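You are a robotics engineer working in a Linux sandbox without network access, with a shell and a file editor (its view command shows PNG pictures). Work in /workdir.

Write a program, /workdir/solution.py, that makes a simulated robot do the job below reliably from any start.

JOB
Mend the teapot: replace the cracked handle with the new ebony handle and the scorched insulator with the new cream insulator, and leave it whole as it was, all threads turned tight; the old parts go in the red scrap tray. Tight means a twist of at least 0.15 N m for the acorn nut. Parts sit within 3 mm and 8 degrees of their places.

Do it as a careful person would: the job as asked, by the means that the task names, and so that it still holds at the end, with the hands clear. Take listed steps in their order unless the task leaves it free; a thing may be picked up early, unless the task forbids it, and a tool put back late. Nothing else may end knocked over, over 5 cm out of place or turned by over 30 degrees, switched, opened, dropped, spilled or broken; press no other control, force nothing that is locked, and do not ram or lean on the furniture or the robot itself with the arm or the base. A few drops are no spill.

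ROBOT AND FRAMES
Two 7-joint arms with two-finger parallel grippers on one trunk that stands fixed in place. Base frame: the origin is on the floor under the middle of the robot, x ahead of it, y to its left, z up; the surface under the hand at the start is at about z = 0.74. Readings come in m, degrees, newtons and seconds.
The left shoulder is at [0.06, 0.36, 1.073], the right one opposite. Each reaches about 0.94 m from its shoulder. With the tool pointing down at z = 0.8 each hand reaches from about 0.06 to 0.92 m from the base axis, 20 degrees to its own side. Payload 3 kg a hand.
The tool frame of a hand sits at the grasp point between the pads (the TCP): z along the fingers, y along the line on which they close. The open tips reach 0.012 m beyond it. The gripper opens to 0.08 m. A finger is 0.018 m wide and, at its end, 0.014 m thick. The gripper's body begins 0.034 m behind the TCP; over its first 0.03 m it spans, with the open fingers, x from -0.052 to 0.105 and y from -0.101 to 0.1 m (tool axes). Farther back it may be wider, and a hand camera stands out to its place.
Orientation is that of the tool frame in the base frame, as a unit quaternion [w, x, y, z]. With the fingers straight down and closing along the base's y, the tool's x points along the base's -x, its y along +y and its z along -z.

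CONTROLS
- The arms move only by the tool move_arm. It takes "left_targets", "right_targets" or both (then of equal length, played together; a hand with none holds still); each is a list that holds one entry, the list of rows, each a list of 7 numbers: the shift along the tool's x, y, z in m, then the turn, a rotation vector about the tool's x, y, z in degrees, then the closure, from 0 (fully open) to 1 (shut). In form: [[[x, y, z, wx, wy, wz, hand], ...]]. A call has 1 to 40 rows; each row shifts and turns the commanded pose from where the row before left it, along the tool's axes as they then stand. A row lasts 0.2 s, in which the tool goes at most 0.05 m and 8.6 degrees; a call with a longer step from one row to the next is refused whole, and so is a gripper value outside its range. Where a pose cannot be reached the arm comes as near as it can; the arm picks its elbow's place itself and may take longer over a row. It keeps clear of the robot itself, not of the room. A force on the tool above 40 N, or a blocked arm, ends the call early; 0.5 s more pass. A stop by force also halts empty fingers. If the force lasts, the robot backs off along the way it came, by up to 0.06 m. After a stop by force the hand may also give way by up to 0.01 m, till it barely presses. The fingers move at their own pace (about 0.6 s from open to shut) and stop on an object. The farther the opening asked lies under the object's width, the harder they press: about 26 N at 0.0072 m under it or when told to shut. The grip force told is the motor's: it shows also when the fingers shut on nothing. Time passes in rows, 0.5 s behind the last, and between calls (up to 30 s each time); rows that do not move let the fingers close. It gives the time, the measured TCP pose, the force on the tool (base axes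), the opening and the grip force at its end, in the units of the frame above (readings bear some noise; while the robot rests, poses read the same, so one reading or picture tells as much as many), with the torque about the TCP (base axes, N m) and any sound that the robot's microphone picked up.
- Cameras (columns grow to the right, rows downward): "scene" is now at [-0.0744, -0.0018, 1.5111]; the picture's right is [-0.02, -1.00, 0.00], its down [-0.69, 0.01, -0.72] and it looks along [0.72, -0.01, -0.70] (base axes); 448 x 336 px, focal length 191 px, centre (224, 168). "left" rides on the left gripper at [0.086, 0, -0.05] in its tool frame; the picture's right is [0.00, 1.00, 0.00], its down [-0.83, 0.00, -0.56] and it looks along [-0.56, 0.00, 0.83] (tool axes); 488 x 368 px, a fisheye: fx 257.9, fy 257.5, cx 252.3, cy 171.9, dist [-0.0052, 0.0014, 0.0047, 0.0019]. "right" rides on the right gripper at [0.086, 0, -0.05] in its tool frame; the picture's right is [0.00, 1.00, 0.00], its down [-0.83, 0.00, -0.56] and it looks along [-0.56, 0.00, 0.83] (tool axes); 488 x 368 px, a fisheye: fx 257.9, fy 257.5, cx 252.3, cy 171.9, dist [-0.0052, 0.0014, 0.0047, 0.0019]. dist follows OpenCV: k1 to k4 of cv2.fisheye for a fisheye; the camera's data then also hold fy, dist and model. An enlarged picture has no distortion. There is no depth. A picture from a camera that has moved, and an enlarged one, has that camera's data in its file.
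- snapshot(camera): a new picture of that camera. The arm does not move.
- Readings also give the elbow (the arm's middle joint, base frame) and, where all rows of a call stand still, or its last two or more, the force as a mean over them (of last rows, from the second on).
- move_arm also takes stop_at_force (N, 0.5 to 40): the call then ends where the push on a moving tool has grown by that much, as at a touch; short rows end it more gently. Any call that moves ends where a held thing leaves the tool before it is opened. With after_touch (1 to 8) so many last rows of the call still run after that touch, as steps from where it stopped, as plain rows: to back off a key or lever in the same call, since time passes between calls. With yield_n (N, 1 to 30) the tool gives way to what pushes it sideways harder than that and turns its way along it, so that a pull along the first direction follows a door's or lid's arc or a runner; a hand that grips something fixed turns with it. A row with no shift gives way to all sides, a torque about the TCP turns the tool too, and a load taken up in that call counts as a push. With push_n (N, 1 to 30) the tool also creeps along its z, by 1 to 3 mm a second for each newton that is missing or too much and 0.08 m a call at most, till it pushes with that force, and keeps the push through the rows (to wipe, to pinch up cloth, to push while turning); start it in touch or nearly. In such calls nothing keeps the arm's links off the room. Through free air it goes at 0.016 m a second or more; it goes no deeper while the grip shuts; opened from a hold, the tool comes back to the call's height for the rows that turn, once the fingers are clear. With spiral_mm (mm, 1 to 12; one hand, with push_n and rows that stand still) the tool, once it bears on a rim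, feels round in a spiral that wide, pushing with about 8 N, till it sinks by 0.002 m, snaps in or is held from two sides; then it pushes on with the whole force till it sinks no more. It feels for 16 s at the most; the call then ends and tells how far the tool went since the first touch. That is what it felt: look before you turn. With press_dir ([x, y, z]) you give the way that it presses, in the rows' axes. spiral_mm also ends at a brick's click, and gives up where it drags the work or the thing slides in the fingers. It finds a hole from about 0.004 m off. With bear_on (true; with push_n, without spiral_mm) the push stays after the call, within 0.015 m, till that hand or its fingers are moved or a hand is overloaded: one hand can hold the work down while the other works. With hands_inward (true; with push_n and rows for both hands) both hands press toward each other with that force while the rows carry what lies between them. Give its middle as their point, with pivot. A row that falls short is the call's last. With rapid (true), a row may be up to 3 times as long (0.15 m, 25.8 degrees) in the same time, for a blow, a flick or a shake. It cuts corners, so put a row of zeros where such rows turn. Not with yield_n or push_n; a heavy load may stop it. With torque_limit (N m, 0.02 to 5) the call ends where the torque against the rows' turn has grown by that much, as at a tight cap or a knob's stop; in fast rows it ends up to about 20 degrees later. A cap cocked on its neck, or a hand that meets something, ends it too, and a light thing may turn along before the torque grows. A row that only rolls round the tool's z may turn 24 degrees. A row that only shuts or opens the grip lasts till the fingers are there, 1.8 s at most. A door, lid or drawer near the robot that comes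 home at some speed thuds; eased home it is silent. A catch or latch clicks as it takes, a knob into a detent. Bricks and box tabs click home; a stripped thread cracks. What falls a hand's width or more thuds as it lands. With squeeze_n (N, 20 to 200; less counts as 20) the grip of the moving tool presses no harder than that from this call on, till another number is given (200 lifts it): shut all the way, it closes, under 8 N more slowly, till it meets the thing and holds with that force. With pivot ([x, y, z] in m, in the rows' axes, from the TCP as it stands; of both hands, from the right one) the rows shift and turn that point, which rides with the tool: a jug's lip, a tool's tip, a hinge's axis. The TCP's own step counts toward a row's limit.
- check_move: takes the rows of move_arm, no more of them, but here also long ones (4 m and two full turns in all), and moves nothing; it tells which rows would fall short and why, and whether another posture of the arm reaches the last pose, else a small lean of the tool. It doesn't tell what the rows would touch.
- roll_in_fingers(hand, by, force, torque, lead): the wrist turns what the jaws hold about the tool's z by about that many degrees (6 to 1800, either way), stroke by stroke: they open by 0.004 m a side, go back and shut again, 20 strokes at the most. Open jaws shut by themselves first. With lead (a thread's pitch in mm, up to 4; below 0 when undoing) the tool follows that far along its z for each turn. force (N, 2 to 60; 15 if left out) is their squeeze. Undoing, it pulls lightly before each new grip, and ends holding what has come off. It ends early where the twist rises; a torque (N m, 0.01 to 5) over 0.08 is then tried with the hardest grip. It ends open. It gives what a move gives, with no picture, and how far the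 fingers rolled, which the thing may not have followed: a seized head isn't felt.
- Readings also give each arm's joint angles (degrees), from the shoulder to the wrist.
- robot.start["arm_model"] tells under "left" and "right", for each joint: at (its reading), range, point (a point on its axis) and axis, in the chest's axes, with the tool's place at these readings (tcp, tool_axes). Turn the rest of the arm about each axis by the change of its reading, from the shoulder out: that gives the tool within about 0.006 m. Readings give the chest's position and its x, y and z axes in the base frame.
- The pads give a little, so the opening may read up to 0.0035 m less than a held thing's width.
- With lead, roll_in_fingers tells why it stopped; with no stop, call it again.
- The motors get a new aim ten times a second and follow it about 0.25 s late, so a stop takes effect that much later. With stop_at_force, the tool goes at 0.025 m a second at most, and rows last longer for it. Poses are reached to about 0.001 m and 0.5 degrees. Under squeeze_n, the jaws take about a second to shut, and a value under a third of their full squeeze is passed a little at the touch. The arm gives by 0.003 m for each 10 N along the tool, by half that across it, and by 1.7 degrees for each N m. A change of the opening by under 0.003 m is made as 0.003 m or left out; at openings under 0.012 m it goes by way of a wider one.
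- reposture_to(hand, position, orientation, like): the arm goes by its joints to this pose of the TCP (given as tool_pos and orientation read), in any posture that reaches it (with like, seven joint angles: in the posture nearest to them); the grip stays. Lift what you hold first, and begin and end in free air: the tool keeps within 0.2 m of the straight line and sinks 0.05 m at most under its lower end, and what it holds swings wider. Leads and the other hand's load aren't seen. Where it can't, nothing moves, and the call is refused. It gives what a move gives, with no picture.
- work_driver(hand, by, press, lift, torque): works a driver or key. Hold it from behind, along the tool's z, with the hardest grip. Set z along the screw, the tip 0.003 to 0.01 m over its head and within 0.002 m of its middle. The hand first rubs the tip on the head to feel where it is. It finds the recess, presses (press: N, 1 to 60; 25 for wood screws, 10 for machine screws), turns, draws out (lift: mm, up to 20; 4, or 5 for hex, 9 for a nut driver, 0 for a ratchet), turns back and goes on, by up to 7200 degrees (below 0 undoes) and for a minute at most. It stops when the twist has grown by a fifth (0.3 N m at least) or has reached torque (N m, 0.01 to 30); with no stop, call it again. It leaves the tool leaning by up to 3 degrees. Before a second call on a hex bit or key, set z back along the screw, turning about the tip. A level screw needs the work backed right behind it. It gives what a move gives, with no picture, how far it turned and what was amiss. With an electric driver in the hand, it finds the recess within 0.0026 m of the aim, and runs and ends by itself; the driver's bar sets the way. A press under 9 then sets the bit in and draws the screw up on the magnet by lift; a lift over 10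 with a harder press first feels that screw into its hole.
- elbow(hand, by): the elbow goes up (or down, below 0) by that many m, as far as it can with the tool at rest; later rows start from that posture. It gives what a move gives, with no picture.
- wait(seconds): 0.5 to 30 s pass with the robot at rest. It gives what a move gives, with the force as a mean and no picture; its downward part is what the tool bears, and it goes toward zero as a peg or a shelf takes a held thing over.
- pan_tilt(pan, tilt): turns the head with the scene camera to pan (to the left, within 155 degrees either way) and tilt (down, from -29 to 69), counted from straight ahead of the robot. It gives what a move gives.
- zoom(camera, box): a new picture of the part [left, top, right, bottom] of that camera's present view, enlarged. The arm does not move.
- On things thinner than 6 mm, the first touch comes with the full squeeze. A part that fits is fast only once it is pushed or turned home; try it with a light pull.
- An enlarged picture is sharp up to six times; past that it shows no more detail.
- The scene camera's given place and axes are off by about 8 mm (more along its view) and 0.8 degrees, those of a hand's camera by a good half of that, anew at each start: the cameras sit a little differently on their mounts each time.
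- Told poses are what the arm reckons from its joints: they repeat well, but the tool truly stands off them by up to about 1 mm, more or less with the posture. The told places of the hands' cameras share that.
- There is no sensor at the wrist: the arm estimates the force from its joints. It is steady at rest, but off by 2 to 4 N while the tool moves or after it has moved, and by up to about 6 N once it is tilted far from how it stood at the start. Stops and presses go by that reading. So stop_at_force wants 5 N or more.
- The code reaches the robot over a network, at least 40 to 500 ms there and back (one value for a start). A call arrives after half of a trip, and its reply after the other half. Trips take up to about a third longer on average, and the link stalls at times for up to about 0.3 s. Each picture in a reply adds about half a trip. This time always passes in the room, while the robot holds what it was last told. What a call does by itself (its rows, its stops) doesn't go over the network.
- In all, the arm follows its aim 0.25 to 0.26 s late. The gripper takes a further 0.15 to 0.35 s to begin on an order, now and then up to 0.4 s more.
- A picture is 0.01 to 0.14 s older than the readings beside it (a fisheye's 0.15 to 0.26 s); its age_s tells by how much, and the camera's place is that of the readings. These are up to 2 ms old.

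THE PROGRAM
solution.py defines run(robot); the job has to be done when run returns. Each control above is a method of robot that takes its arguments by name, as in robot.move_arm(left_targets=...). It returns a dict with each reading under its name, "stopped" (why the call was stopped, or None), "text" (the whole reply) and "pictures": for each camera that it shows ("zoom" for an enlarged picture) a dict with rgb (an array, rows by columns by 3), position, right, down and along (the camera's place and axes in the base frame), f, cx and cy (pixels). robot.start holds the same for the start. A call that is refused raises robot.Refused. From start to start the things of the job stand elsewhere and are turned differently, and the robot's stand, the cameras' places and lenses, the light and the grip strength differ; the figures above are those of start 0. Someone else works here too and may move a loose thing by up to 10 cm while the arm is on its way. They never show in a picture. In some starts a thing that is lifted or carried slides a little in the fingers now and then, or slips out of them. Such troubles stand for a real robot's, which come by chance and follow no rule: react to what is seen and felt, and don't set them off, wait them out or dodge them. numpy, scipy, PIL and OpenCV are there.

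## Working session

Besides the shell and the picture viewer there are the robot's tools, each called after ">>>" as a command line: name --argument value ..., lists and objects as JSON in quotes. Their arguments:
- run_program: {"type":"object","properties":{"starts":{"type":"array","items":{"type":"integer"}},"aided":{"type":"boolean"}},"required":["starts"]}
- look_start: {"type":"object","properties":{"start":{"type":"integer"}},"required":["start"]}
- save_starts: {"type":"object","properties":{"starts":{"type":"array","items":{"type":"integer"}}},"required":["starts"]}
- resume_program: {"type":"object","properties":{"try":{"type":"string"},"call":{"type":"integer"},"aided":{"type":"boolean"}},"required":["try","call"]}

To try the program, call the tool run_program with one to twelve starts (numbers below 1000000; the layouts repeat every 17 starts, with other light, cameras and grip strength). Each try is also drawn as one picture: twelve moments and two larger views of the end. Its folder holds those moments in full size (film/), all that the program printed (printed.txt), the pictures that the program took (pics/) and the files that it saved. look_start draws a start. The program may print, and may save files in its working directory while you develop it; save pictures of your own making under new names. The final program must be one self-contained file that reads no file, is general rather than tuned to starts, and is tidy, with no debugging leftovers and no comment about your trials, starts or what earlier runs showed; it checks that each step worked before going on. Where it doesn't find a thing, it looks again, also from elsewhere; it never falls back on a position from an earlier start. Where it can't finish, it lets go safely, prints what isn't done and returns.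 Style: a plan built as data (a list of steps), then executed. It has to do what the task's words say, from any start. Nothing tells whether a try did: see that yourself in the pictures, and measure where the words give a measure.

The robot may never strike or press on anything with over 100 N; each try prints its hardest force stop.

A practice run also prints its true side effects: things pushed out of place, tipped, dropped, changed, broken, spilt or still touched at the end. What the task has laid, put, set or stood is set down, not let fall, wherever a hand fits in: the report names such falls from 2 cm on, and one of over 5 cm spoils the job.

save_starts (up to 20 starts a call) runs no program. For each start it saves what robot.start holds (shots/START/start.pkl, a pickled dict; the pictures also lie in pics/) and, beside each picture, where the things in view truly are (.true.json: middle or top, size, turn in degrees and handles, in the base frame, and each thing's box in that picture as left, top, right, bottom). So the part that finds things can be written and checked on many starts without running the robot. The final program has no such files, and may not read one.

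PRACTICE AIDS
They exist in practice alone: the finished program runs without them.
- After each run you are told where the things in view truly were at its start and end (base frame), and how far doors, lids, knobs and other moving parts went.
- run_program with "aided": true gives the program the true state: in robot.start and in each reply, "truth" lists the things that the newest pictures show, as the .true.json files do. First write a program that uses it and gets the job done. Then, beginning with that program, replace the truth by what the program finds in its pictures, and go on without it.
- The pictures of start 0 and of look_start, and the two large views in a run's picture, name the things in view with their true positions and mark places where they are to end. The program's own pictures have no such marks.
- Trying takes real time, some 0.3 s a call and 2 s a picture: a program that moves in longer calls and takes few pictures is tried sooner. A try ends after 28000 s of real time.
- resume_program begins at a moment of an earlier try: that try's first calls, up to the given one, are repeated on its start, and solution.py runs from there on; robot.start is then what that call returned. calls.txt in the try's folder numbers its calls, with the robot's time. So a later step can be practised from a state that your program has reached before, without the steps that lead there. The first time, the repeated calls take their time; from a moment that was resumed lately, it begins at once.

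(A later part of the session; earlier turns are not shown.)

```bash
cd /workdir && wc -l src/*.py && cat src/00_head.py src/10_shapes.py src/20_vision.py
```

```text
   86 src/00_head.py
  135 src/10_shapes.py
  282 src/20_vision.py
  136 src/30_arm.py
  274 src/40_bench.py
  194 src/45_handling.py
  230 src/48_job.py
   49 src/50_plan.py
 1386 total
"""Mend the teapot: take off nuts, cracked handle and scorched insulator, fit the new parts, tighten."""
from contextlib import contextmanager, suppress
from copy import copy
from dataclasses import dataclass, field

import cv2
import numpy as np
from scipy.spatial import ConvexHull
from scipy.spatial.transform import Rotation

ORIGIN, UP = np.zeros(3), np.array([0.0, 0.0, 1.0])
BENCH = 0.74


class Trouble(Exception):
    """A step did not work; it may be tried again."""


def heading(degrees):
    return np.array([np.cos(np.radians(degrees)), np.sin(np.radians(degrees)), 0.0])


def bearing(vector):
    return float(np.degrees(np.arctan2(vector[1], vector[0])))


def wrap(degrees, period=360.0):
    return (degrees + period / 2) % period - period / 2


def flat(vector):
    """Length of a vector seen from above."""
    return float(np.hypot(vector[0], vector[1]))


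def unit(vectors, floor=1e-9):
    """The vectors made one long; those shorter than `floor` stay short."""
    return vectors / np.hypot(np.linalg.norm(vectors, axis=-1, keepdims=True), floor)


def at_height(point, z):
    return np.array([point[0], point[1], z])


def turn(rotvec):
    return cv2.Rodrigues(np.asarray(rotvec, float))[0]


@dataclass
class Pose:
    p: np.ndarray
    R: np.ndarray = field(default_factory=lambda: np.eye(3))

    @staticmethod
    def upright(p, yaw=0.0):
        return Pose(np.array(p, float), turn(np.radians(yaw) * UP))

    @staticmethod
    def tool(p, yaw, lean=0.0):
        """Fingers down, the camera looking toward `yaw`, the fingers leaning that way by `lean`."""
        return Pose(np.array(p, float), turn(np.radians(yaw) * UP) @ turn([0, np.radians(180 - lean), 0]))

    def __call__(self, points):
        return np.asarray(points, float) @ self.R.T + self.p

    def __matmul__(self, other):
        return Pose(self(other.p), self.R @ other.R)

    def inverse(self):
        return Pose(-self.p @ self.R, self.R.T)

    def nudged(self, step):
        """Shifted by step[:3] and turned by step[3:], along its own axes."""
        return self @ Pose(step[:3], turn(step[3:]))

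    def raised(self, height):
        return Pose(self.p + height * UP, self.R)

    def at_least(self, z):
        return self.raised(max(0.0, z - self.p[2]))

    @property
    def yaw(self):
        return bearing(self.R[:, 0])


# ---------------------------------------------------------------- what the things look like

class Piece:
    """A convex part of a thing; `tone` tells whether it is darker (-1) or lighter (1) than what is behind it."""

    def __init__(self, millimetres, tone=0, trust=1.0):
        hull = ConvexHull(np.asarray(millimetres, float) / 1000)
        self.points = hull.points[hull.vertices]
        self.faces = np.unique(hull.equations.round(6), axis=0)
        self.tone, self.trust = tone, trust

    def moved(self, pose):
        twin = copy(self)
        normals = self.faces[:, :3] @ pose.R.T
        twin.points, twin.faces = pose(self.points), np.c_[normals, self.faces[:, 3] - normals @ pose.p]
        return twin

    def hides(self, points, eye, margin):
        """Which of the points cannot be seen from `eye`, the piece being thicker by `margin`."""
        middle = self.points.mean(0)
        rays = (points - eye) / np.linalg.norm(points - eye, axis=1)[:, None]
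        size = np.linalg.norm(self.points - middle, axis=1).max()
        near = np.linalg.norm(np.cross(rays, middle - eye), axis=1) < size + 0.002
        here = points[near] @ self.faces[:, :3].T + self.faces[:, 3] - margin
        there = self.faces[:, :3] @ eye + self.faces[:, 3] - margin
        crossing = here / (here - there + 1e-12)
        enter = np.where(there < here, crossing, 0).max(1, initial=0)
        near[near] = enter < np.where(there >= here, crossing, 1).min(1, initial=1)
        return near


def turned(profile, sides=48):
    """Points of a body of revolution from (radius, height) pairs."""
    return np.array([radius * heading(360 * k / sides) + z * UP for radius, z in profile for k in range(sides)])


def rounded(corners, radius, sides=16):
    """Points of balls set at the corners."""
    ball = turned([radius * heading(a)[:2] for a in np.linspace(-90, 90, sides // 2 + 1)], sides)
    return (np.array(corners, float)[:, None] + ball).reshape(-1, 3)


def block(xs, ys, zs):
    return np.array([(x, y, z) for x in xs for y in ys for z in zs], float)


def pipe(knots, trust):
    """A bent rod through (x, z, radius) knots."""
    balls = [rounded([(x, 0, z)], radius) for x, z, radius in knots]
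    return [Piece(np.vstack(pair), trust=trust) for pair in zip(balls, balls[1:])]


def border(x, y, z, count=5):
    steps = np.linspace(-1, 1, count)
    return np.vstack([block(x * steps, (-y, y), [z]), block((-x, x), y * steps, [z])])


def placed(shape, pose):
    return [piece.moved(pose) for piece in shape]


def columns(points):
    """The points, given in millimetres, and those below them down to the bench."""
    return np.vstack([points * [1, 1, share] for share in np.linspace(0.1, 1, 10)]) / 1000


@dataclass
class Kind:
    """Sizes are counted from the middle of the underside; a probe is a colour and level points that show it.

    It looks the same again after a turn of `period` degrees (0: it is round), and may fall over by `tilts`.
    """
    shape: list
    probes: list
    period: float
    width: float = 0.022
    grip_height: float = 0.0145
    tilts: tuple = ()

    def lying(self, tilt):
        """Its pose when it has rolled over by `tilt` on the spot where it stood."""
        points, roll = self.shape[0].points, turn([np.radians(tilt), 0, 0])
        return Pose(-at_height(roll[:, 2] * points[:, 2].max() / 2, (points @ roll[2]).min()), roll)


def handle_kind(colour):
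    bar = Piece(rounded(block((-63, 63), (-7.8, 7.8), (3.2, 12.8)), 3), -1)
    holes = [Piece(turned([(3.4, 15.9), (3.4, 16)], 24) + [x, 0, 0], -1) for x in (-44, 44)]
    return Kind([bar, *holes], [(colour, border(56, 4, 12)), ("ground", border(82, 26, 8))], 180, tilts=(90,))


def ring_kind(colour):
    shape = [Piece(turned([(9.6, 0), (10.4, 0.7), (10.4, 10.3), (9.6, 11)])), Piece(turned([(3.4, 10.9), (3.4, 11)], 24), -1)]
    return Kind(shape, [(colour, turned([(6.5, 11)], 12)), ("ground", turned([(21, 5)], 16))], 0, 0.020, 0.014, (90,))


STUD, STUD_TOP = 0.044, 0.164
RING_SEAT, HANDLE_SEAT, NUT_SEAT = 0.128, 0.139, 0.155
TRAY_FLOOR = 0.004

NUT = Kind([Piece(turned([(8.5, 0), (11.75, 4), (12.2, 9), (12.1, 14), (10.7, 17.5), (7.2, 20.7), (1, 22)]), trust=0.5)],
           [("silver", turned([(2, 18), (6, 18)], 8)), ("ground", turned([(25, 11)], 16))], 0, 0.024)
NUT_FOOT = [Piece(turned([(8.7, 0), (8.7, 0.1)])), Piece(turned([(3, -0.1), (3, 0)], 24))]
ON_SHOULDER, ON_DOME = 48, 139
TRAY = Kind([Piece(np.vstack([turned([(6, 0), (10, 24)], 16) + c for c in block((-85, 85), (-50, 50), [0])]))],
            [("red", border(82, 46, 14)), ("not red", border(106, 74, 14))], 180)
LEAFLET = Kind([Piece(np.vstack([block((0, 193), (-210, 210), [0]), block([135], (-210, 210), [265])]))],
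               [("cream", block((12, 24), np.linspace(-195, 195, 9), [10])),
                ("bench", np.vstack([block([-20], np.linspace(-200, 200, 9), [0]), block((0, 10, 20), (-235, 235), [0])]))], 360)
POST = (pipe([(51, 68, 4.3), (55.5, 82, 4.3), (52, 97, 4.2), (44.5, 113, 4)], 0.3)
        + [Piece(turned([(4.5, 118), (8, 123), (9, 128)]) + [44, 0, 0], trust=0.5),
           Piece(turned([(2.9, 128), (2.9, 163.3), (2.3, 164)], 24) + [44, 0, 0])])
BELLY = [(51, 0), (63, 12), (68.3, 34), (68.3, 36), (65, 52), (59, 63), (46, 74), (34, 80)]
POT = Kind([Piece(turned(BELLY, 64), trust=0.4), Piece(turned([(3.5, 93), (7.4, 98), (7.4, 101), (5, 105.5), (1, 107)]), -1),
            *pipe([(87, 46, 7), (101, 70, 5.3), (111, 77, 4.8)], 0.3), *POST, *placed(POST, Pose.upright(ORIGIN, 180))],
           [("silver", turned([(25, 62), (45, 62)], 12)), ("bench", turned([(84, 40)], 24)),
            ("silver", block((98, 104, 110), [0], [72]))], 360)
FINGER = [Piece(block((-10, 10), (-1, 15), (-12, 13))),
          Piece(np.vstack([block((-11, 11), (7, 18), [-8]), block((-12, 12), (13, 40), [-40])]))]

POT_BULK = columns(np.vstack([turned([(68, 45), (55, 68), (34, 85)], 24), block(np.linspace(-66, 66, 9), (-12, 12), [178]),
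                              block((80, 95, 110, 120), (-6, 6), [82])]))
TRAY_BULK = np.vstack([border(95, 60, z, 25) for z in (12, 24)]) / 1000
LEAFLET_BULK = np.vstack([block([z / 2], np.linspace(-210, 210, 29), [z]) for z in range(10, 270, 17)]) / 1000
HAND_BOXES = np.array([[(-10, -38, -34), (10, 38, 12)], [(-22, -103, -110), (22, 103, -34)],
                       [(-52, -50, -110), (0, 50, -44)], [(0, -18, -110), (116, 18, -42)],
                       [(-55, -103, -280), (85, 103, -110)]]) / 1000


def clearance(tool, points):
    """How far the fingers, body, camera and wrist of a hand stay from the points."""
    seen = tool.inverse()(points)[:, None]
    return np.maximum(HAND_BOXES[:, 0] - seen, seen - HAND_BOXES[:, 1]).max(2).min()


# ---------------------------------------------------------------- pictures

def camera_pose(picture):
    axes = np.array([picture["right"], picture["down"], picture["along"]], float).T
    return Pose(np.array(picture["position"], float), Rotation.from_matrix(axes).as_matrix())


def sample(image, pixels):
    pixels = np.clip(pixels, -1e4, 1e4).astype(np.float32)
    return cv2.remap(image, pixels[..., 0], pixels[..., 1], cv2.INTER_LINEAR, borderMode=cv2.BORDER_REPLICATE)


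def ramp(value, none, full):
    return np.clip((value - none) / (full - none), 0, 1)


COLOURS = {
    "bench": lambda light, red: ramp(red, 0.14, 0.08),
    "silver": lambda light, red: ramp(red, 0.05, 0.11) * ramp(red, 0.45, 0.35) * ramp(light, -0.8, -0.4),
    "cream": lambda light, red: ramp(red, -0.04, 0.0) * ramp(red, 0.36, 0.28) * ramp(light, 0.15, 0.35),
    "dark": lambda light, red: ramp(red, 0.06, 0.12) * ramp(red, 0.6, 0.5) * ramp(light, 0.25, -0.1),
    "black": lambda light, red: ramp(red, 0.06, 0.12) * ramp(red, 0.28, 0.24) * ramp(light, 0.35, 0.05),
    "brown": lambda light, red: ramp(red, 0.22, 0.26) * ramp(red, 0.5, 0.4) * ramp(light, 0.45, 0.2),
    "burnt": lambda light, red: ramp(red, 0.34, 0.42) * ramp(red, 0.7, 0.6),
    "red": lambda light, red: ramp(red, 0.5, 0.7),
    "ground": lambda light, red: ramp(red, 0.14, 0.08) + ramp(red, 0.58, 0.68),
    "not red": lambda light, red: ramp(red, 0.7, 0.5),
}


@dataclass
class Mount:
    """Where a camera truly sits, seen from where it is said to sit."""
    error: Pose = field(default_factory=lambda: Pose(ORIGIN))
    doubt: float = 0.012


class View:
    """An undistorted picture as brightness and redness, both counted from those of the green bench."""

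    def __init__(self, picture, mount, told=None, blockers=()):
        self.told, self.mount, self.blockers = told or camera_pose(picture), mount, list(blockers)
        self.f, self.centre = picture["f"], np.array([picture["cx"], picture["cy"]]) - 0.5
        rgb = cv2.GaussianBlur(np.asarray(picture["rgb"], np.float32), (0, 0), 0.8) + 8
        self.size = np.array(rgb.shape[1::-1])
        light, red = np.log(rgb.mean(2)), np.log(rgb[..., 0] / rgb[..., 1])
        bench = red < np.percentile(red[::4, ::4], 15) + 0.05
        self.light, self.red = light - np.median(light[bench]), red - np.median(red[bench])
        self.shades = np.dstack([2 * np.exp(self.light / 2), 2 * np.minimum(self.red, 0.6)]).astype(np.float32)

    @property
    def camera(self):
        return self.told @ self.mount.error

    def pixels(self, points):
        seen = self.camera.inverse()(points)
        return seen[..., :2] / np.maximum(seen[..., 2:], 1e-3) * self.f + self.centre

    def holds(self, pixels, margin=0):
        return ((pixels >= margin) & (pixels <= self.size - 1 - margin)).all(-1)

    def showing(self, colour, points, without=()):
        """How well, from 0 to 1, each point shows that colour; 0 where one of the pieces `without` is in the way."""
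        image = COLOURS[colour](self.light, self.red).astype(np.float32)
        for piece in [*self.blockers, *without]:
            if self.camera.inverse()(piece.points)[:, 2].max() > 0.01:
                cv2.fillConvexPoly(image, cv2.convexHull(self.pixels(piece.points).round().astype(np.int32)), 0)
        pixels = self.pixels(points)
        return sample(image, pixels) * self.holds(pixels)

    def shows(self, kind, pose):
        """Whether the colour of such a thing is seen at that pose."""
        colour, points = kind.probes[0]
        return self.showing(colour, pose(points / 1000)[None]).mean() > 0.4


class Outline:
    """The visible outline of a shape in a view, and how strong the picture's edges are across it."""

    def __init__(self, view, shape, pose, reach):
        traced = [self.trace(view, piece, pose) for piece in shape]
        owner = np.concatenate([np.full(len(points), k) for k, (points, _) in enumerate(traced)])
        points, normals = (np.concatenate(column) for column in zip(*traced))
        eye = view.camera.p
        seen = view.holds(view.pixels(pose(points)), 3)
        for k, piece in enumerate(shape):
            seen &= (piece.trust > 0) & (owner == k) | (owner != k) & ~piece.hides(points, pose.inverse()(eye), -0.0002)
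        for piece in view.blockers:
            seen &= ~piece.hides(pose(points), eye, 0.0005)
        self.view, self.points, self.normals, self.owner = view, points[seen], normals[seen], owner[seen]
        self.trust = np.array([piece.trust for piece in shape])[self.owner]
        self.pixels, self.reach = view.pixels(pose(self.points)), int(reach)
        if len(self.points) < 8:
            raise Trouble("the thing is out of sight")
        across = self.pixels[:, None] + np.arange(-self.reach - 1, self.reach + 2)[:, None] * self.normals[:, None]
        along = self.normals[:, None, ::-1] * [1, -1]
        profile = sum(sample(view.shades, across + k * along) for k in (-1, 0, 1)) / 3
        step = profile[:, 2:] - profile[:, :-2]
        tone = np.array([piece.tone for piece in shape])[self.owner]
        step[..., 0] *= np.where(step[..., 0] * tone[:, None] > 0, 0.2, 1)
        self.strength = np.linalg.norm(step, axis=2)

    @staticmethod
    def trace(view, piece, pose):
        pixels = view.pixels(pose(piece.points))
        ring = cv2.convexHull(pixels.astype(np.float32), returnPoints=False).ravel()
        ring = np.append(ring, ring[0])
        sides = np.diff(pixels[ring], axis=0)
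        lengths = np.linalg.norm(sides, axis=1) + 1e-9
        run = np.append(0, np.cumsum(lengths))
        stops = np.linspace(0, run[-1], int(np.clip(run[-1] / 3, 12, 300)), endpoint=False)
        points = np.array([np.interp(stops, run, column) for column in piece.points[ring].T]).T
        return points, (sides[:, ::-1] * [1, -1] / lengths[:, None])[np.searchsorted(run, stops, "right") - 1]

    def slopes(self, pose):
        """How far the outline moves outward, in pixels, as the thing and the camera are nudged."""
        relative = self.view.camera.inverse() @ pose
        seen = relative(self.points)
        pull = np.c_[self.normals, -(self.normals * seen[:, :2]).sum(1) / seen[:, 2]] * self.view.f / seen[:, 2:]
        own = pull @ relative.R
        return np.hstack([own, np.cross(self.points, own), -pull, np.cross(pull, seen)])

    def ridges(self):
        """The edges across the outline, each with a clearness from 0 to 1."""
        crest = self.strength >= cv2.dilate(self.strength, np.ones((1, 5), np.uint8))
        crest[:, [0, -1]] = False
        return crest * self.strength ** 2 / (self.strength ** 2 + 0.15 ** 2)

    def nearest_edges(self):
        """For each point, how far outward its edge lies, and how clear that is."""
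        ridges, rows = self.ridges(), np.arange(len(self.points))
        best = np.clip((ridges * np.hanning(2 * self.reach + 1)).argmax(1), 1, 2 * self.reach - 1)
        before, top, after = (self.strength[rows, best + k] for k in (-1, 0, 1))
        between = np.clip((after - before) / np.maximum(4 * top - 2 * before - 2 * after, 1e-6), -0.5, 0.5)
        return best - self.reach + between, ridges[rows, best]


def snap(views, shape, pose, spread):
    """The pose, among many within `spread` of the given one, whose outline lies on the most edges."""
    spread = np.array(spread, float)
    draws = np.random.default_rng(0).uniform(-1, 1, (1500, 6)) * (np.arange(1500) > 0)[:, None]
    for _ in range(3):
        scores = 0
        for view in views:
            reach = np.abs(Outline(view, shape, pose, 1).slopes(pose)[:, :6] * spread).sum(1)
            outline = Outline(view, shape, pose, min(reach.max(), 80) + 3)
            width, ridges = max(1.0, reach.mean() / 10), outline.ridges()
            spans = np.arange(-int(2 * width), int(2 * width) + 1)
            near = np.max([np.roll(ridges, k, 1) * np.exp(-0.5 * (k / width) ** 2) for k in spans], axis=0)
            shifts = np.rint(outline.slopes(pose)[:, :6] @ (draws * spread).T).astype(int) + outline.reach
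            scores = scores + np.take_along_axis(near, np.clip(shifts, 0, 2 * outline.reach), 1).sum(0)
        pose, spread = pose.nudged(draws[scores.argmax()] * spread), spread / 3
        if width == 1.0:
            break
    return pose


def refine(views, shape, pose, spread, mount_spread=np.zeros(6), seeds=None):
    """Fits the outline to the edges of all views; gives the pose and the share of the outline that is borne out."""
    spread, total, mount = np.r_[spread, mount_spread], np.zeros(12), views[0].mount
    for reach in (6, 4, 3):
        outlines = [Outline(view, shape, seed, reach) for view, seed in zip(views, seeds or [pose] * len(views))]
        offsets, clear = (np.concatenate(column) for column in zip(*(o.nearest_edges() for o in outlines)))
        trust = np.concatenate([o.trust for o in outlines])
        for slack in (50, 5, 2, 1) if seeds else (reach / 2, 1, 1):
            moved = [((o.view.pixels(pose(o.points)) - o.pixels) * o.normals).sum(1) for o in outlines]
            misses = offsets - np.concatenate(moved)
            weights = trust ** 2 * clear / (1 + (misses / slack) ** 2)
            slopes = np.vstack([o.slopes(pose) for o in outlines]) * spread
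            step = np.linalg.solve(slopes.T * weights @ slopes + 9 * np.eye(12), slopes.T * weights @ misses - 9 * total)
            total += step
            pose, mount.error = pose.nudged((step * spread)[:6]), mount.error.nudged((step * spread)[6:])
        seeds = None
    return pose, float(np.average((clear > 0.3) & (np.abs(misses) < 1.5), weights=trust))


def settle(views, shape, pose, spread):
    """Finds a thing that is within `spread` of the given pose."""
    return refine(views, shape, snap(views, shape, pose, spread), spread)


CELL = 0.0025


def patch(middle, half_x, half_y):
    """A grid of points on the bench; x grows with the column and y with the row."""
    xs, ys = np.meshgrid(np.arange(-half_x, half_x, CELL), np.arange(-half_y, half_y, CELL))
    return np.dstack([xs, ys, 0 * xs]) + at_height(middle, BENCH)


def guesses(views, kind, grid, without):
    """Upright poses on the grid that show the colours of the probes, with how well they do, the best first."""
    charts = [np.max([view.showing(colour, grid + points[0, 2] / 1000 * UP, without) for view in views], axis=0)
              for colour, points in kind.probes]
    half = int(max(np.linalg.norm(points[:, :2], axis=1).max() for _, points in kind.probes) / 1000 / CELL) + 1
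    peaks = []
    for yaw in np.arange(0, max(kind.period, 1), 6):
        score = 1.0
        for chart, (_, points) in zip(charts, kind.probes):
            cells = np.rint(Pose.upright((0, 0, 0), yaw)(points) / 1000 / CELL).astype(int) + half
            stencil = np.zeros((2 * half + 1, 2 * half + 1), np.float32)
            np.add.at(stencil, (cells[:, 1], cells[:, 0]), 1 / len(cells))
            score = score * cv2.filter2D(chart, -1, stencil, borderType=cv2.BORDER_CONSTANT)
        score = np.maximum(cv2.GaussianBlur(score, (0, 0), 0.4 + half / 40), 0) ** (2 / len(charts))
        for _ in range(3):
            _, top, _, cell = cv2.minMaxLoc(score)
            peaks.append((top, Pose.upright(grid[cell[::-1]], yaw)))
            cv2.circle(score, cell, half, 0, -1)
    kept = []
    for top, pose in sorted(peaks, key=lambda peak: -peak[0]):
        if top > 0.4 and all(flat(pose.p - other.p) > 0.015 or abs(wrap(pose.yaw - other.yaw)) > 15 for _, other in kept):
            kept.append((top, pose))
    return kept[:6]


def best_lie(views, kind, guess, tilts):
    """Pose, share and tilt of the way of lying near the guess whose outline fits best."""
    fits = []
    for tilt in (0, *tilts):
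        shape, any_way = placed(kind.shape, kind.lying(tilt)), tilt and not kind.period
        spread = [0.007, 0.007, views[0].mount.doubt, 0, 0, 0.2 if any_way else 0.1 * bool(kind.period)]
        for yaw in range(0, 180, 20) if any_way else [0]:
            fits.append((*settle(views, shape, guess @ Pose.upright(ORIGIN, yaw), spread), tilt))
    return max(fits, key=lambda fit: fit[1])


def spot(views, kind, grid, without=(), fallen=False):
    """Where on the grid a thing of that kind is, going by colours and outline; None if it is not seen."""
    best, merit, faint = None, 0.0, fallen or kind is NUT
    for score, guess in guesses(views, kind, grid, without):
        view = min(views, key=lambda v: np.abs(v.pixels(guess.p) / v.size - 0.5).max())
        with suppress(Trouble):
            pose, share, _ = best_lie([view], kind, guess, kind.tilts if fallen else ())
            if share > (max(0.35, 0.25 / score) if faint else max(0.55, 0.42 / score)) and score ** 2 * share > merit:
                best, merit = pose, score ** 2 * share
    return best


BALL = unit(np.random.default_rng(0).normal(size=(9000, 3)))


def fluting(view, poses):
    """For each of some poses of a nut on one spot, how well (-1 to 1) the streaks on it run along its flutes."""
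    middle = np.mean([pose(0.01 * UP) for pose in poses], axis=0)
    sight, light = view.camera.p - middle, view.shades[..., 0]
    normals = BALL[BALL @ unit(unit(sight) + UP) > 0.7]
    points = middle + NUT.width / 2 * normals
    pixels, fine = view.pixels(points), light - cv2.GaussianBlur(light, (0, 0), 0.001 * view.f / np.linalg.norm(sight))
    slopes = unit(sample(np.dstack(np.gradient(fine)[::-1]), pixels[None])[0], 0.02)

    def change(ways):
        return np.sum((slopes * unit(view.pixels(points + 1e-4 * ways) - pixels)).sum(1) ** 2)

    rounds = [np.cross(pose.R[:, 2], normals) for pose in poses]
    across, along = np.array([(change(ways), change(np.cross(normals, ways))) for ways in rounds]).T
    return (across - along) / (across + along)


def nut_lie(views, guess):
    """Pose and tilt of a nut. It mirrors the bench, so its foot and its flutes tell more than its outline."""
    foot, poses = placed(NUT_FOOT, NUT.lying(ON_DOME)), [Pose.upright(guess.p, yaw) for yaw in range(0, 360, 5)]
    fits = [settle(views, foot, pose, [0.003, 0.003, 0.002, 0, 0, 0.26]) for pose in poses[::6]]
    pose, share = max(fits, key=lambda fit: fit[1])
    streaks = np.mean([fluting(view, [each @ NUT.lying(ON_SHOULDER) for each in poses]) for view in views], axis=0)
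    if streaks.max() > 0.3:
        return poses[streaks.argmax()], ON_SHOULDER
    return (pose, ON_DOME) if share > 0.45 else (guess, 0)


def lie_of(views, kind, guess, others):
    """Pose and tilt of a fallen thing; no pose if the views that are open to the spot do not bear it out."""
    middle = guess([[0, 0, 0.01]])
    views = [view for view in views if view.holds(view.pixels(middle), 20)[0]
             and not any(piece.hides(middle, view.camera.p, 0.005)[0] for piece in [*others, *view.blockers])]
    if not views:
        return None, 0
    pose, share, tilt = best_lie(views, kind, guess, kind.tilts)
    if share < (0.2 if kind is NUT else 0.45) or np.mean([view.shows(kind, pose) for view in views]) < 0.6:
        return None, 0
    return nut_lie(views, pose) if kind is NUT else (pose, tilt)
```

```bash
cd /workdir && cat src/30_arm.py
```

```text
# ---------------------------------------------------------------- the arms

CRUISE = 0.99
REACH = 0.78
WRIST_PLAY = 145
WRIST = np.array([0, 0, -0.17])
FAST, SLOW, CREEP = 0.045, 0.012, 0.002


class Arm:
    """One arm with its fingers and camera. Paces are in metres a row."""

    def __init__(self, robot, side):
        self.robot, self.side, self.sign = robot, side, 1 if side == "left" else -1
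        self.shoulder = np.array([0.06, 0.36 * self.sign, 1.073])
        self.rest = Pose.tool((0.41, 0.58 * self.sign, 1.12), 0)
        self.lens, self.mount = robot.start["pictures"][side], Mount()
        self.closure, self.load, self.held, self.other = 0.0, None, None, None
        self.note(robot.start)
        self.eye = self.pose.inverse() @ camera_pose(self.lens)

    def note(self, reply):
        w, x, y, z = reply[f"{self.side}_orientation"]
        self.pose = Pose(np.array(reply[f"{self.side}_tool_pos"], float), Rotation.from_quat([x, y, z, w]).as_matrix())
        self.opening, self.twist = reply[f"{self.side}_opening"], reply[f"{self.side}_torque"][2]

    def outward(self, point):
        return bearing(point - self.shoulder)

    def easy_yaw(self, point):
        """The yaw at which the wrist is in the middle of its range."""
        return self.outward(point) - 45 * self.sign

    def angles(self, pose):
        """Yaw and lean of a tool pose, the yaw counted through the wrist's range."""
        yaw, middle = bearing(pose.R[:, 1]) - 90, self.easy_yaw(pose.p)
        return np.array([middle + wrap(yaw - middle), np.degrees(np.arcsin(pose.R[:, 2] @ heading(yaw)))])

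    def reaches(self, pose):
        turned_by = self.angles(pose)[0] - self.easy_yaw(pose.p)
        return 0.28 < flat(pose(WRIST) - self.shoulder) <= REACH and abs(turned_by) <= WRIST_PLAY

    def within_reach(self, point, z):
        out = at_height(point - self.shoulder, 0)
        return at_height(self.shoulder + out * np.clip(flat(out), 0.33, REACH - 0.03) / flat(out), z)

    def play(self, rows, **options):
        """Runs rows of shift and turn; tells whether a stop that was asked for has ended them."""
        rows = [[*map(float, row), self.closure] for row in rows]
        for first in range(0, len(rows), 40):
            reply = self.robot.move_arm(**{f"{self.side}_targets": [rows[first:first + 40]]}, **options)
            self.note(reply)
            if self.load and (self.opening < 0.008 or "left the tool" in (reply["stopped"] or "")):
                lost, self.load = self.load, None
                lost.pose, lost.fallen = Pose.upright(at_height((self.pose @ self.held).p, BENCH)), True
                raise Trouble(f"the {lost.name} has left the fingers")
            if reply["stopped"] and not options:
                raise Trouble(f"the {self.side} arm was stopped: {reply['stopped']}")
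            if reply["stopped"]:
                return True
        return False

    def path(self, poses, pace=FAST):
        """The poses a row apart that lead through the given ones, the wrist going straight."""
        way = [poses[0]]
        for start, goal in zip(poses, poses[1:]):
            first, last = self.angles(start), self.angles(goal)
            count = int(max(np.linalg.norm(goal(WRIST) - start(WRIST)) / pace, np.linalg.norm(last - first) / 7.8)) + 1
            for share in np.arange(1, count + 1) / count:
                wrist = Pose.tool(start(WRIST) + share * (goal(WRIST) - start(WRIST)), *(first + share * (last - first)))
                way.append(wrist @ Pose(-WRIST))
        return way

    def go(self, *goals, pace=FAST, still=0, **options):
        way, rows = self.path([self.pose, *goals], pace), []
        for before, pose in zip(way, way[1:]):
            step = before.inverse() @ pose
            swing = Rotation.from_matrix(step.R).as_rotvec(degrees=True)
            shifts, swings = int(np.linalg.norm(step.p) / 0.049) + 1, int(np.linalg.norm(swing) / 8.5) + 1
            rows += [[*step.p / shifts * (k <= 0), *swing / swings * (k >= 0)] for k in range(1 - shifts, swings)]
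        return self.play(rows + [[0] * 6] * still, **options)

    def travel(self, goal):
        """Goes up, over everything on the bench and down to the goal, the other arm being out of the way."""
        self.other.park()
        if flat(goal.p - self.pose.p) > 0.02 or np.abs(self.angles(goal) - self.angles(self.pose)).max() > 10:
            self.go(self.pose.at_least(CRUISE), goal.at_least(CRUISE))
        self.arrive(goal)

    def arrive(self, goal):
        self.go(goal, pace=SLOW, still=2)
        if np.linalg.norm(self.pose.p - goal.p) > 0.01:
            raise Trouble(f"the {self.side} arm falls short")

    def park(self):
        if np.linalg.norm(self.pose.p - self.rest.p) > 0.02:
            self.go(self.pose.at_least(CRUISE), self.rest)

    def lower(self, goal, force=6):
        """Creeps down until it bears on something, a little past the goal at most; gives the height left."""
        self.go(goal.raised(-force * 0.0004), pace=CREEP, stop_at_force=force)
        return self.pose.p[2] - goal.p[2]

    def roll(self, degrees, lead=0.0, pace=23.5, **options):
        """Turns about the fingers' axis, clockwise seen from above, advancing by `lead` each turn."""
        count = int(abs(degrees) / pace) + 1
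        return self.play([[0, 0, lead * degrees / 360 / count, 0, 0, degrees / count]] * count, **options)

    def open(self, opening):
        self.closure, self.load = 1 - opening / 0.08, None
        self.play([[0] * 6])

    def shut(self, width, leeway=0.0025):
        self.closure = 1.0
        for rows in (1, 3):
            self.play([[0] * 6] * rows)
            if abs(self.opening - width) <= leeway:
                return
        raise Trouble(f"the {self.side} fingers shut on {self.opening * 1000:.0f} mm, not on {width * 1000:.0f} mm")

    def look(self, point, radius, at_load=False):
        """An enlarged view of what lies within `radius` of the point."""
        seen = (self.pose @ self.eye @ self.mount.error).inverse()(point)
        focal, size = self.lens["f"], np.array(self.lens["rgb"].shape[1::-1])
        middle = seen[:2] / flat(seen) * np.arctan2(flat(seen), seen[2]) * focal + [self.lens["cx"], self.lens["cy"]]
        half = np.clip(np.arctan(radius / np.linalg.norm(seen)) * focal, 50, 160)
        middle = np.clip(middle, half, size - half)
        picture = self.robot.zoom(camera=self.side, box=[int(v) for v in (*middle - half, *middle + half)])["pictures"]["zoom"]
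        tool = Pose(self.pose.p, camera_pose(picture).R @ self.eye.R.T)
        blockers = [piece for yaw in (0, 180)
                    for piece in placed(FINGER, tool @ Pose.upright(self.opening / 2 * heading(yaw + 90), yaw))]
        if self.load and not at_load:
            blockers += placed(self.load.kind.shape, tool @ self.held)
        return View(picture, self.mount, tool @ self.eye, blockers)
```

```bash
cd /workdir && cat src/40_bench.py
```

```text
# ---------------------------------------------------------------- what is where

PITCH = 0.001
OVER_POT = BENCH + 0.209
BENCH_GRID = patch((0.68, 0.15, 0), 0.38, 0.7)
LEAN_BACK, LEAN_FORTH = -46, 26


@dataclass(eq=False)
class Thing:
    """`seat` is its place on the teapot, `pose` its last known place on the bench, `turns` how far a nut is undone.

    A thing that has `fallen` may lie anywhere and anyhow; `tilt` tells how, once it has been looked at.
    """
    name: str
    kind: Kind
    seat: Pose = None
    fitted: bool = False
    pose: Pose = None
    turns: float = 0.0
    fallen: bool = False
    tilt: float = 0.0

    @property
    def perch(self):
        return self.seat.raised(self.turns * PITCH)


@dataclass
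class Grip:
    """A way to take a thing that lies at `pose`; it is `square` if the thing can be fitted from it."""
    awkwardness: float
    arm: Arm
    pose: Pose
    tool: Pose
    square: bool


class Workbench:
    """Finds the things, keeps track of them and chooses places and grips."""

    def __init__(self, robot):
        self.robot, self.head = robot, Mount()
        self.arms = {side: Arm(robot, side) for side in ("left", "right")}
        self.arms["left"].other, self.arms["right"].other = self.arms["right"], self.arms["left"]
        self.things = {thing.name: thing for thing in (
            Thing("teapot", POT), Thing("scrap tray", TRAY), Thing("leaflet", LEAFLET),
            Thing("ebony handle", handle_kind("black")), Thing("new insulator", ring_kind("cream")),
            Thing("cracked handle", handle_kind("brown"), Pose.upright((0, 0, HANDLE_SEAT)), True),
            Thing("scorched insulator", ring_kind("burnt"), Pose.upright((STUD, 0, RING_SEAT)), True),
            Thing("sound insulator", ring_kind("cream"), Pose.upright((-STUD, 0, RING_SEAT)), True),
            Thing("left nut", NUT, Pose.upright((STUD, 0, NUT_SEAT)), True),
            Thing("right nut", NUT, Pose.upright((-STUD, 0, NUT_SEAT)), True))}
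        self.pot, self.tray = self.things["teapot"], self.things["scrap tray"]
        self.home, self.panorama, self.portraits, self.bare = None, [], [], np.zeros(BENCH_GRID.shape[:2], bool)

    def kind_of(self, thing, but=None):
        """The teapot's looks take in the parts that are on it."""
        if thing is not self.pot:
            return thing.kind
        fitted = [part for part in self.things.values() if part.fitted and part is not but]
        shape = [piece for part in fitted for piece in placed(part.kind.shape[:1], part.perch)]
        probes = [("dark", block((-60, -22, -10, 0, 10, 22, 60), (-3, 3), [150])) for part in fitted if part.kind.period]
        return Kind(POT.shape + shape, POT.probes + probes, POT.period)

    def standing(self, *but):
        """The things whose place on the bench is known."""
        away = [*but, *(arm.load for arm in self.arms.values())]
        return [thing for thing in self.things.values() if thing.pose and not thing.fitted and thing not in away]

    def in_tray(self, point):
        return bool(self.tray.pose) and (np.abs(self.tray.pose.inverse()(point)[:2]) < [0.09, 0.055]).all()

    def ground(self, point):
        return at_height(point, BENCH + TRAY_FLOOR * self.in_tray(point))

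    def nearest(self, point):
        return min(self.arms.values(), key=lambda arm: flat(point - arm.shoulder))

    def across(self):
        """The yaw at which a hand looks square at the handle, away from the robot."""
        return wrap(self.pot.pose.yaw + 90, 180)

    def stretch(self, pose):
        """How far an arm has to reach for the farther stud, were the teapot at that pose."""
        return max(flat(pose([x, 0, 0]) - arm.shoulder) for x in (-STUD, STUD) for arm in self.arms.values())

    # -- looking

    def others(self, thing):
        """The pieces that a part must not be taken for."""
        standing = self.standing(thing) if thing not in (self.pot, self.tray) else []
        return [piece for other in standing if other is not self.tray for piece in placed(self.kind_of(other).shape, other.pose)]

    def spot(self, thing, views, grid, decoys=()):
        pose = spot(views, self.kind_of(thing), grid, [*self.others(thing), *decoys], thing.fallen)
        if pose and thing is self.pot and thing.pose:
            pose = Pose.upright(pose.p, thing.pose.yaw + wrap(pose.yaw - thing.pose.yaw, 180))
        if pose:
            thing.pose = Pose(self.ground(pose.p) if thing.seat else at_height(pose.p, BENCH), pose.R)
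        return bool(pose)

    def map_bench(self, views):
        for view in views:
            self.bare |= view.showing("bench", BENCH_GRID) > 0.5

    def overview(self):
        """Three enlarged views from the head that cover the bench, the arms being parked."""
        for arm in self.arms.values():
            arm.park()
        self.robot.pan_tilt(pan=7, tilt=46)
        whole, views = View(self.robot.snapshot(camera="scene")["pictures"]["scene"], self.head), []
        for y in (-0.2, 0.12, 0.44):
            middle, half = whole.pixels(np.array([0.66, y, BENCH + 0.02])), np.array([0.3, 0.225]) * whole.f
            box = [int(v) for v in (*middle - half, *middle + half)]
            views.append(View(self.robot.zoom(camera="scene", box=box)["pictures"]["zoom"], self.head))
        return views

    def places_to_look(self, thing):
        last = thing.pose.p if thing.pose else BENCH_GRID.mean((0, 1))
        if thing.pose:
            yield last
        yield from (guess.p for _, guess in guesses(self.overview(), self.kind_of(thing), BENCH_GRID, self.others(thing))[:3])
        behind_pot = [self.pot.pose.p + 0.16 * heading(way) for way in (0, 90, -90, 180) if self.pot.pose]
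        everywhere = block((0.48, 0.66, 0.84), np.arange(-0.32, 0.8, 0.2), [BENCH])
        yield from behind_pot + sorted(everywhere, key=lambda point: flat(point - last))

    def find(self, thing, arms=None):
        """Looks from above where the thing was last seen, then from the head, then all over the bench."""
        decoys = []
        for point in self.places_to_look(thing):
            arm = min(arms or self.arms.values(), key=lambda each: flat(point - each.shoulder))
            yaw, height = arm.outward(point), 0.11 * (thing is self.pot)
            arm.travel(Pose.tool(arm.within_reach(point - 0.04 * heading(yaw), CRUISE + 0.8 * height), yaw))
            view = arm.look(point + height * UP, 0.17)
            self.map_bench([view])
            for _ in range(3):
                if not self.spot(thing, [view], patch(point, 0.2, 0.2), decoys):
                    break
                if not thing.fallen or self.inspect(thing):
                    return view
                decoys += placed(thing.kind.shape, thing.pose)
            thing.fallen = bool(thing.seat and thing.pose)
        raise Trouble(f"the {thing.name} is not to be seen")

    def inspect(self, thing):
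        """Looks at a fallen thing from four sides to learn how it lies; tells whether it is really there."""
        arm, views = self.nearest(thing.pose.p), []
        over = arm.within_reach(thing.pose.p, CRUISE - 0.01)
        for swing in (80, -10, -100, -185):
            arm.travel(Pose.tool(over, arm.outward(over) + swing * arm.sign))
            views.append(arm.look(thing.pose.p + 0.01 * UP, 0.1 if thing.kind.period else 0.04))
        pose, thing.tilt = lie_of(views, thing.kind, thing.pose, self.others(thing))
        if pose:
            thing.pose, thing.fallen = Pose(self.ground(pose.p), pose.R), bool(thing.tilt)
        return bool(pose)

    def sight_pot(self, arm, tool, swings, approach):
        """Measures the teapot from two sides, the hand being close over it and swung from the pose `tool`."""
        side, views = np.sign(arm.easy_yaw(tool.p) - arm.angles(tool)[0]), []
        for swing, move in zip(swings, (approach, arm.arrive)):
            move(Pose(tool.p, turn(np.radians(side * swing) * UP) @ tool.R))
            views.append(arm.look(at_height((2 * self.pot.pose.p + tool.p) / 3, BENCH + 0.135), 0.085))
        pose, share = settle(views, self.kind_of(self.pot).shape, self.pot.pose, [0.008, 0.008, 0.001, 0, 0, 0.1])
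        if share < 0.5:
            self.find(self.pot, [arm])
            raise Trouble("the teapot is not where it was")
        self.pot.pose = pose
        return views

    def sight_seat(self, arm, seat):
        """Measures the teapot with the empty hand over that seat."""
        arm.closure = 0.3
        tool = Pose.tool(arm.within_reach(self.pot.pose(seat.p), OVER_POT), np.clip(self.across(), -20, 20))
        return self.sight_pot(arm, tool, (-40, 40), arm.travel)

    def gap_under(self, arm, thing):
        """How far a part stands over its seat on the teapot; None if it is not there."""
        views = self.sight_seat(arm, thing.seat)
        pose, share = settle(views, thing.kind.shape[:1], self.pot.pose @ thing.perch, [0.001, 0.001, 0.007, 0, 0, 0.01])
        there = share > 0.5 and any(view.shows(thing.kind, pose) for view in views)
        return pose.p[2] - self.pot.pose(thing.seat.p)[2] if there else None

    # -- choosing places and grips

    def obstacles(self, *but):
        bulks = {"teapot": POT_BULK, "scrap tray": TRAY_BULK, "leaflet": LEAFLET_BULK}
        bar, knob = border(66, 11, 16, 12) / 1000, turned([(12, 10), (12, 20)], 12) / 1000
        return np.vstack([thing.pose(bulks.get(thing.name, bar if thing.kind.period else knob)) for thing in self.standing(*but)])

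    def elbow_room(self, but):
        """A function that tells how far points are from anything on the bench, or from its edge."""
        def cells(points):
            return np.rint((points - BENCH_GRID[0, 0])[..., :2] / CELL).astype(np.int32)
        free = cv2.medianBlur(self.bare.astype(np.uint8), 5)
        cv2.fillConvexPoly(free, cv2.convexHull(cells(self.home(1.15 * POT_BULK))), 1)
        for thing in self.standing(but):
            cv2.fillConvexPoly(free, cv2.convexHull(cells(thing.pose(thing.kind.shape[0].points))), 0)
        room = cv2.distanceTransform(np.pad(free[1:-1, 1:-1], 1), cv2.DIST_L2, 5) * CELL
        return lambda points: sample(room, cells(points)[None])[0]

    @staticmethod
    def grips(thing, arms, obstacles):
        """The ways to take a thing from the bench, the least awkward first."""
        kind, point, ways = thing.kind, thing.pose.p, []
        for arm in arms:
            outward = arm.outward(point)
            yaws = thing.pose.yaw + np.array([0, 180]) if kind.period else outward + np.arange(0, 360, 20)
            alongs = (0, -0.02, 0.02, -0.045, 0.045) if kind.period else [0]
            options = [(Pose.upright(point, yaw), yaw, lean, along, 150 * bool(thing.tilt))
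                       for yaw, lean, along in block(yaws, (0, 10, 18, -22, -33), alongs)]
            if thing.tilt and not kind.period:
                for side, lean in block((-1, 1), (0, 13, LEAN_FORTH, -22, LEAN_BACK), [0])[:, :2]:
                    left = max(0, thing.tilt - (lean - LEAN_BACK if side > 0 else LEAN_FORTH - lean))
                    options.append((thing.pose @ kind.lying(thing.tilt), thing.pose.yaw + 90 * side, lean, 0, 1.5 * left - 40))
            for pose, yaw, lean, along, extra in options:
                height = kind.grip_height + 0.003 * abs(np.sin(np.radians(2 * lean)))
                tool = Pose.tool(point + along * heading(yaw) + height * UP, yaw, lean)
                square = lean >= 0 and abs(along) < 0.03 and not thing.tilt
                strain = abs(lean) + 300 * abs(along) + abs(wrap(yaw - outward)) / 60 + 5 * flat(tool.p - arm.shoulder)
                room = clearance(tool, obstacles) if arm.reaches(tool) else 0
                if room > 0.003:
                    ways.append(Grip(strain + extra + 20 * (not square) + 2500 * max(0, 0.016 - room), arm, pose, tool, square))
        return sorted(ways, key=lambda grip: grip.awkwardness)

    def best_grip(self, thing, arms):
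        return next(iter(self.grips(thing, arms, self.obstacles(thing))), None)

    def work_place(self, wanted):
        """A place nearby for the teapot: square to the robot, both studs in reach of both arms, clear of the wanted things."""
        room, start = self.elbow_room(self.pot), self.pot.pose
        choices = [self.grips(thing, self.arms.values(), self.obstacles(thing, self.pot))[:40] for thing in wanted]

        def cost(pose):
            stretch, way, bulk = self.stretch(pose), room(np.linspace(start.p, pose.p, 25)), pose(POT_BULK)
            if way.min() < min(0.09, way[0] - 0.002) or stretch > REACH + 0.03:
                return np.inf
            awkward = sum(next((grip.awkwardness - grips[0].awkwardness for grip in grips if clearance(grip.tool, bulk) > 0.025), 100)
                          for grips in choices)
            effort = max(0, abs(self.across()) - 10) / 30 if pose is start else 0.15 + flat(pose.p - start.p)
            return effort + awkward / 100 + 20 * max(0, stretch - 0.755) + 3 * max(0, 0.115 - way[-1]) + 2 * max(0, 0.56 - pose.p[0])

        places = block(np.arange(0.48, 0.72, 0.012), np.arange(-0.1, 0.22, 0.012), [BENCH])
        return min([start, *(Pose.upright(place, start.yaw - self.across()) for place in [start.p, *places])], key=cost)

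    def landing(self, arm, point, yaw):
        """The tool pose that puts the arm's load down at the point, as nearly upright as the hand can lean."""
        lean = np.degrees(np.arctan2(-arm.held.R[0, 2], -arm.held.R[2, 2]))
        tool = Pose.tool(ORIGIN, yaw, np.clip(lean, LEAN_BACK, LEAN_FORTH))
        load = (tool @ arm.held)(arm.load.kind.shape[0].points)
        lowest = min(load[:, 2].min(), tool(FINGER[0].points)[:, 2].min())
        return Pose(self.ground(point) - at_height(load.mean(0), lowest), tool.R)

    def free_place(self, arm, near, taker):
        """The tool pose that puts the arm's load on a bare spot, from which the arm `taker` can take it squarely."""
        points, obstacles = BENCH_GRID[::8, ::8].reshape(-1, 3), self.obstacles()
        costs = np.linalg.norm((points - near)[:, :2], axis=1) + 4 * np.maximum(0, 0.085 - self.elbow_room(arm.load)(points))
        for point in points[np.argsort(costs)]:
            later = Pose.tool(point + 0.014 * UP, taker.outward(point))
            if flat(point - taker.within_reach(point, BENCH)) < 0.001 and clearance(later, obstacles) > 0.025:
                for yaw in (arm.angles(arm.pose)[0], arm.outward(point), arm.outward(point) - 120 * arm.sign):
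                    tool = self.landing(arm, point, yaw)
                    if arm.reaches(tool) and clearance(tool, obstacles) > 0.02:
                        return tool
        raise Trouble(f"there is no room for the {arm.load.name}")

    @staticmethod
    def facing(arm, point, yaw, hand):
        """The easier of the two tool poses that bring a load to the point, turned to the yaw or its opposite."""
        def strain(tool):
            return abs(arm.angles(tool)[0] - arm.easy_yaw(point)) + 360 * (not arm.reaches(tool))
        return min((Pose.upright(point, way) @ hand for way in (yaw, yaw + 180)), key=strain)
```

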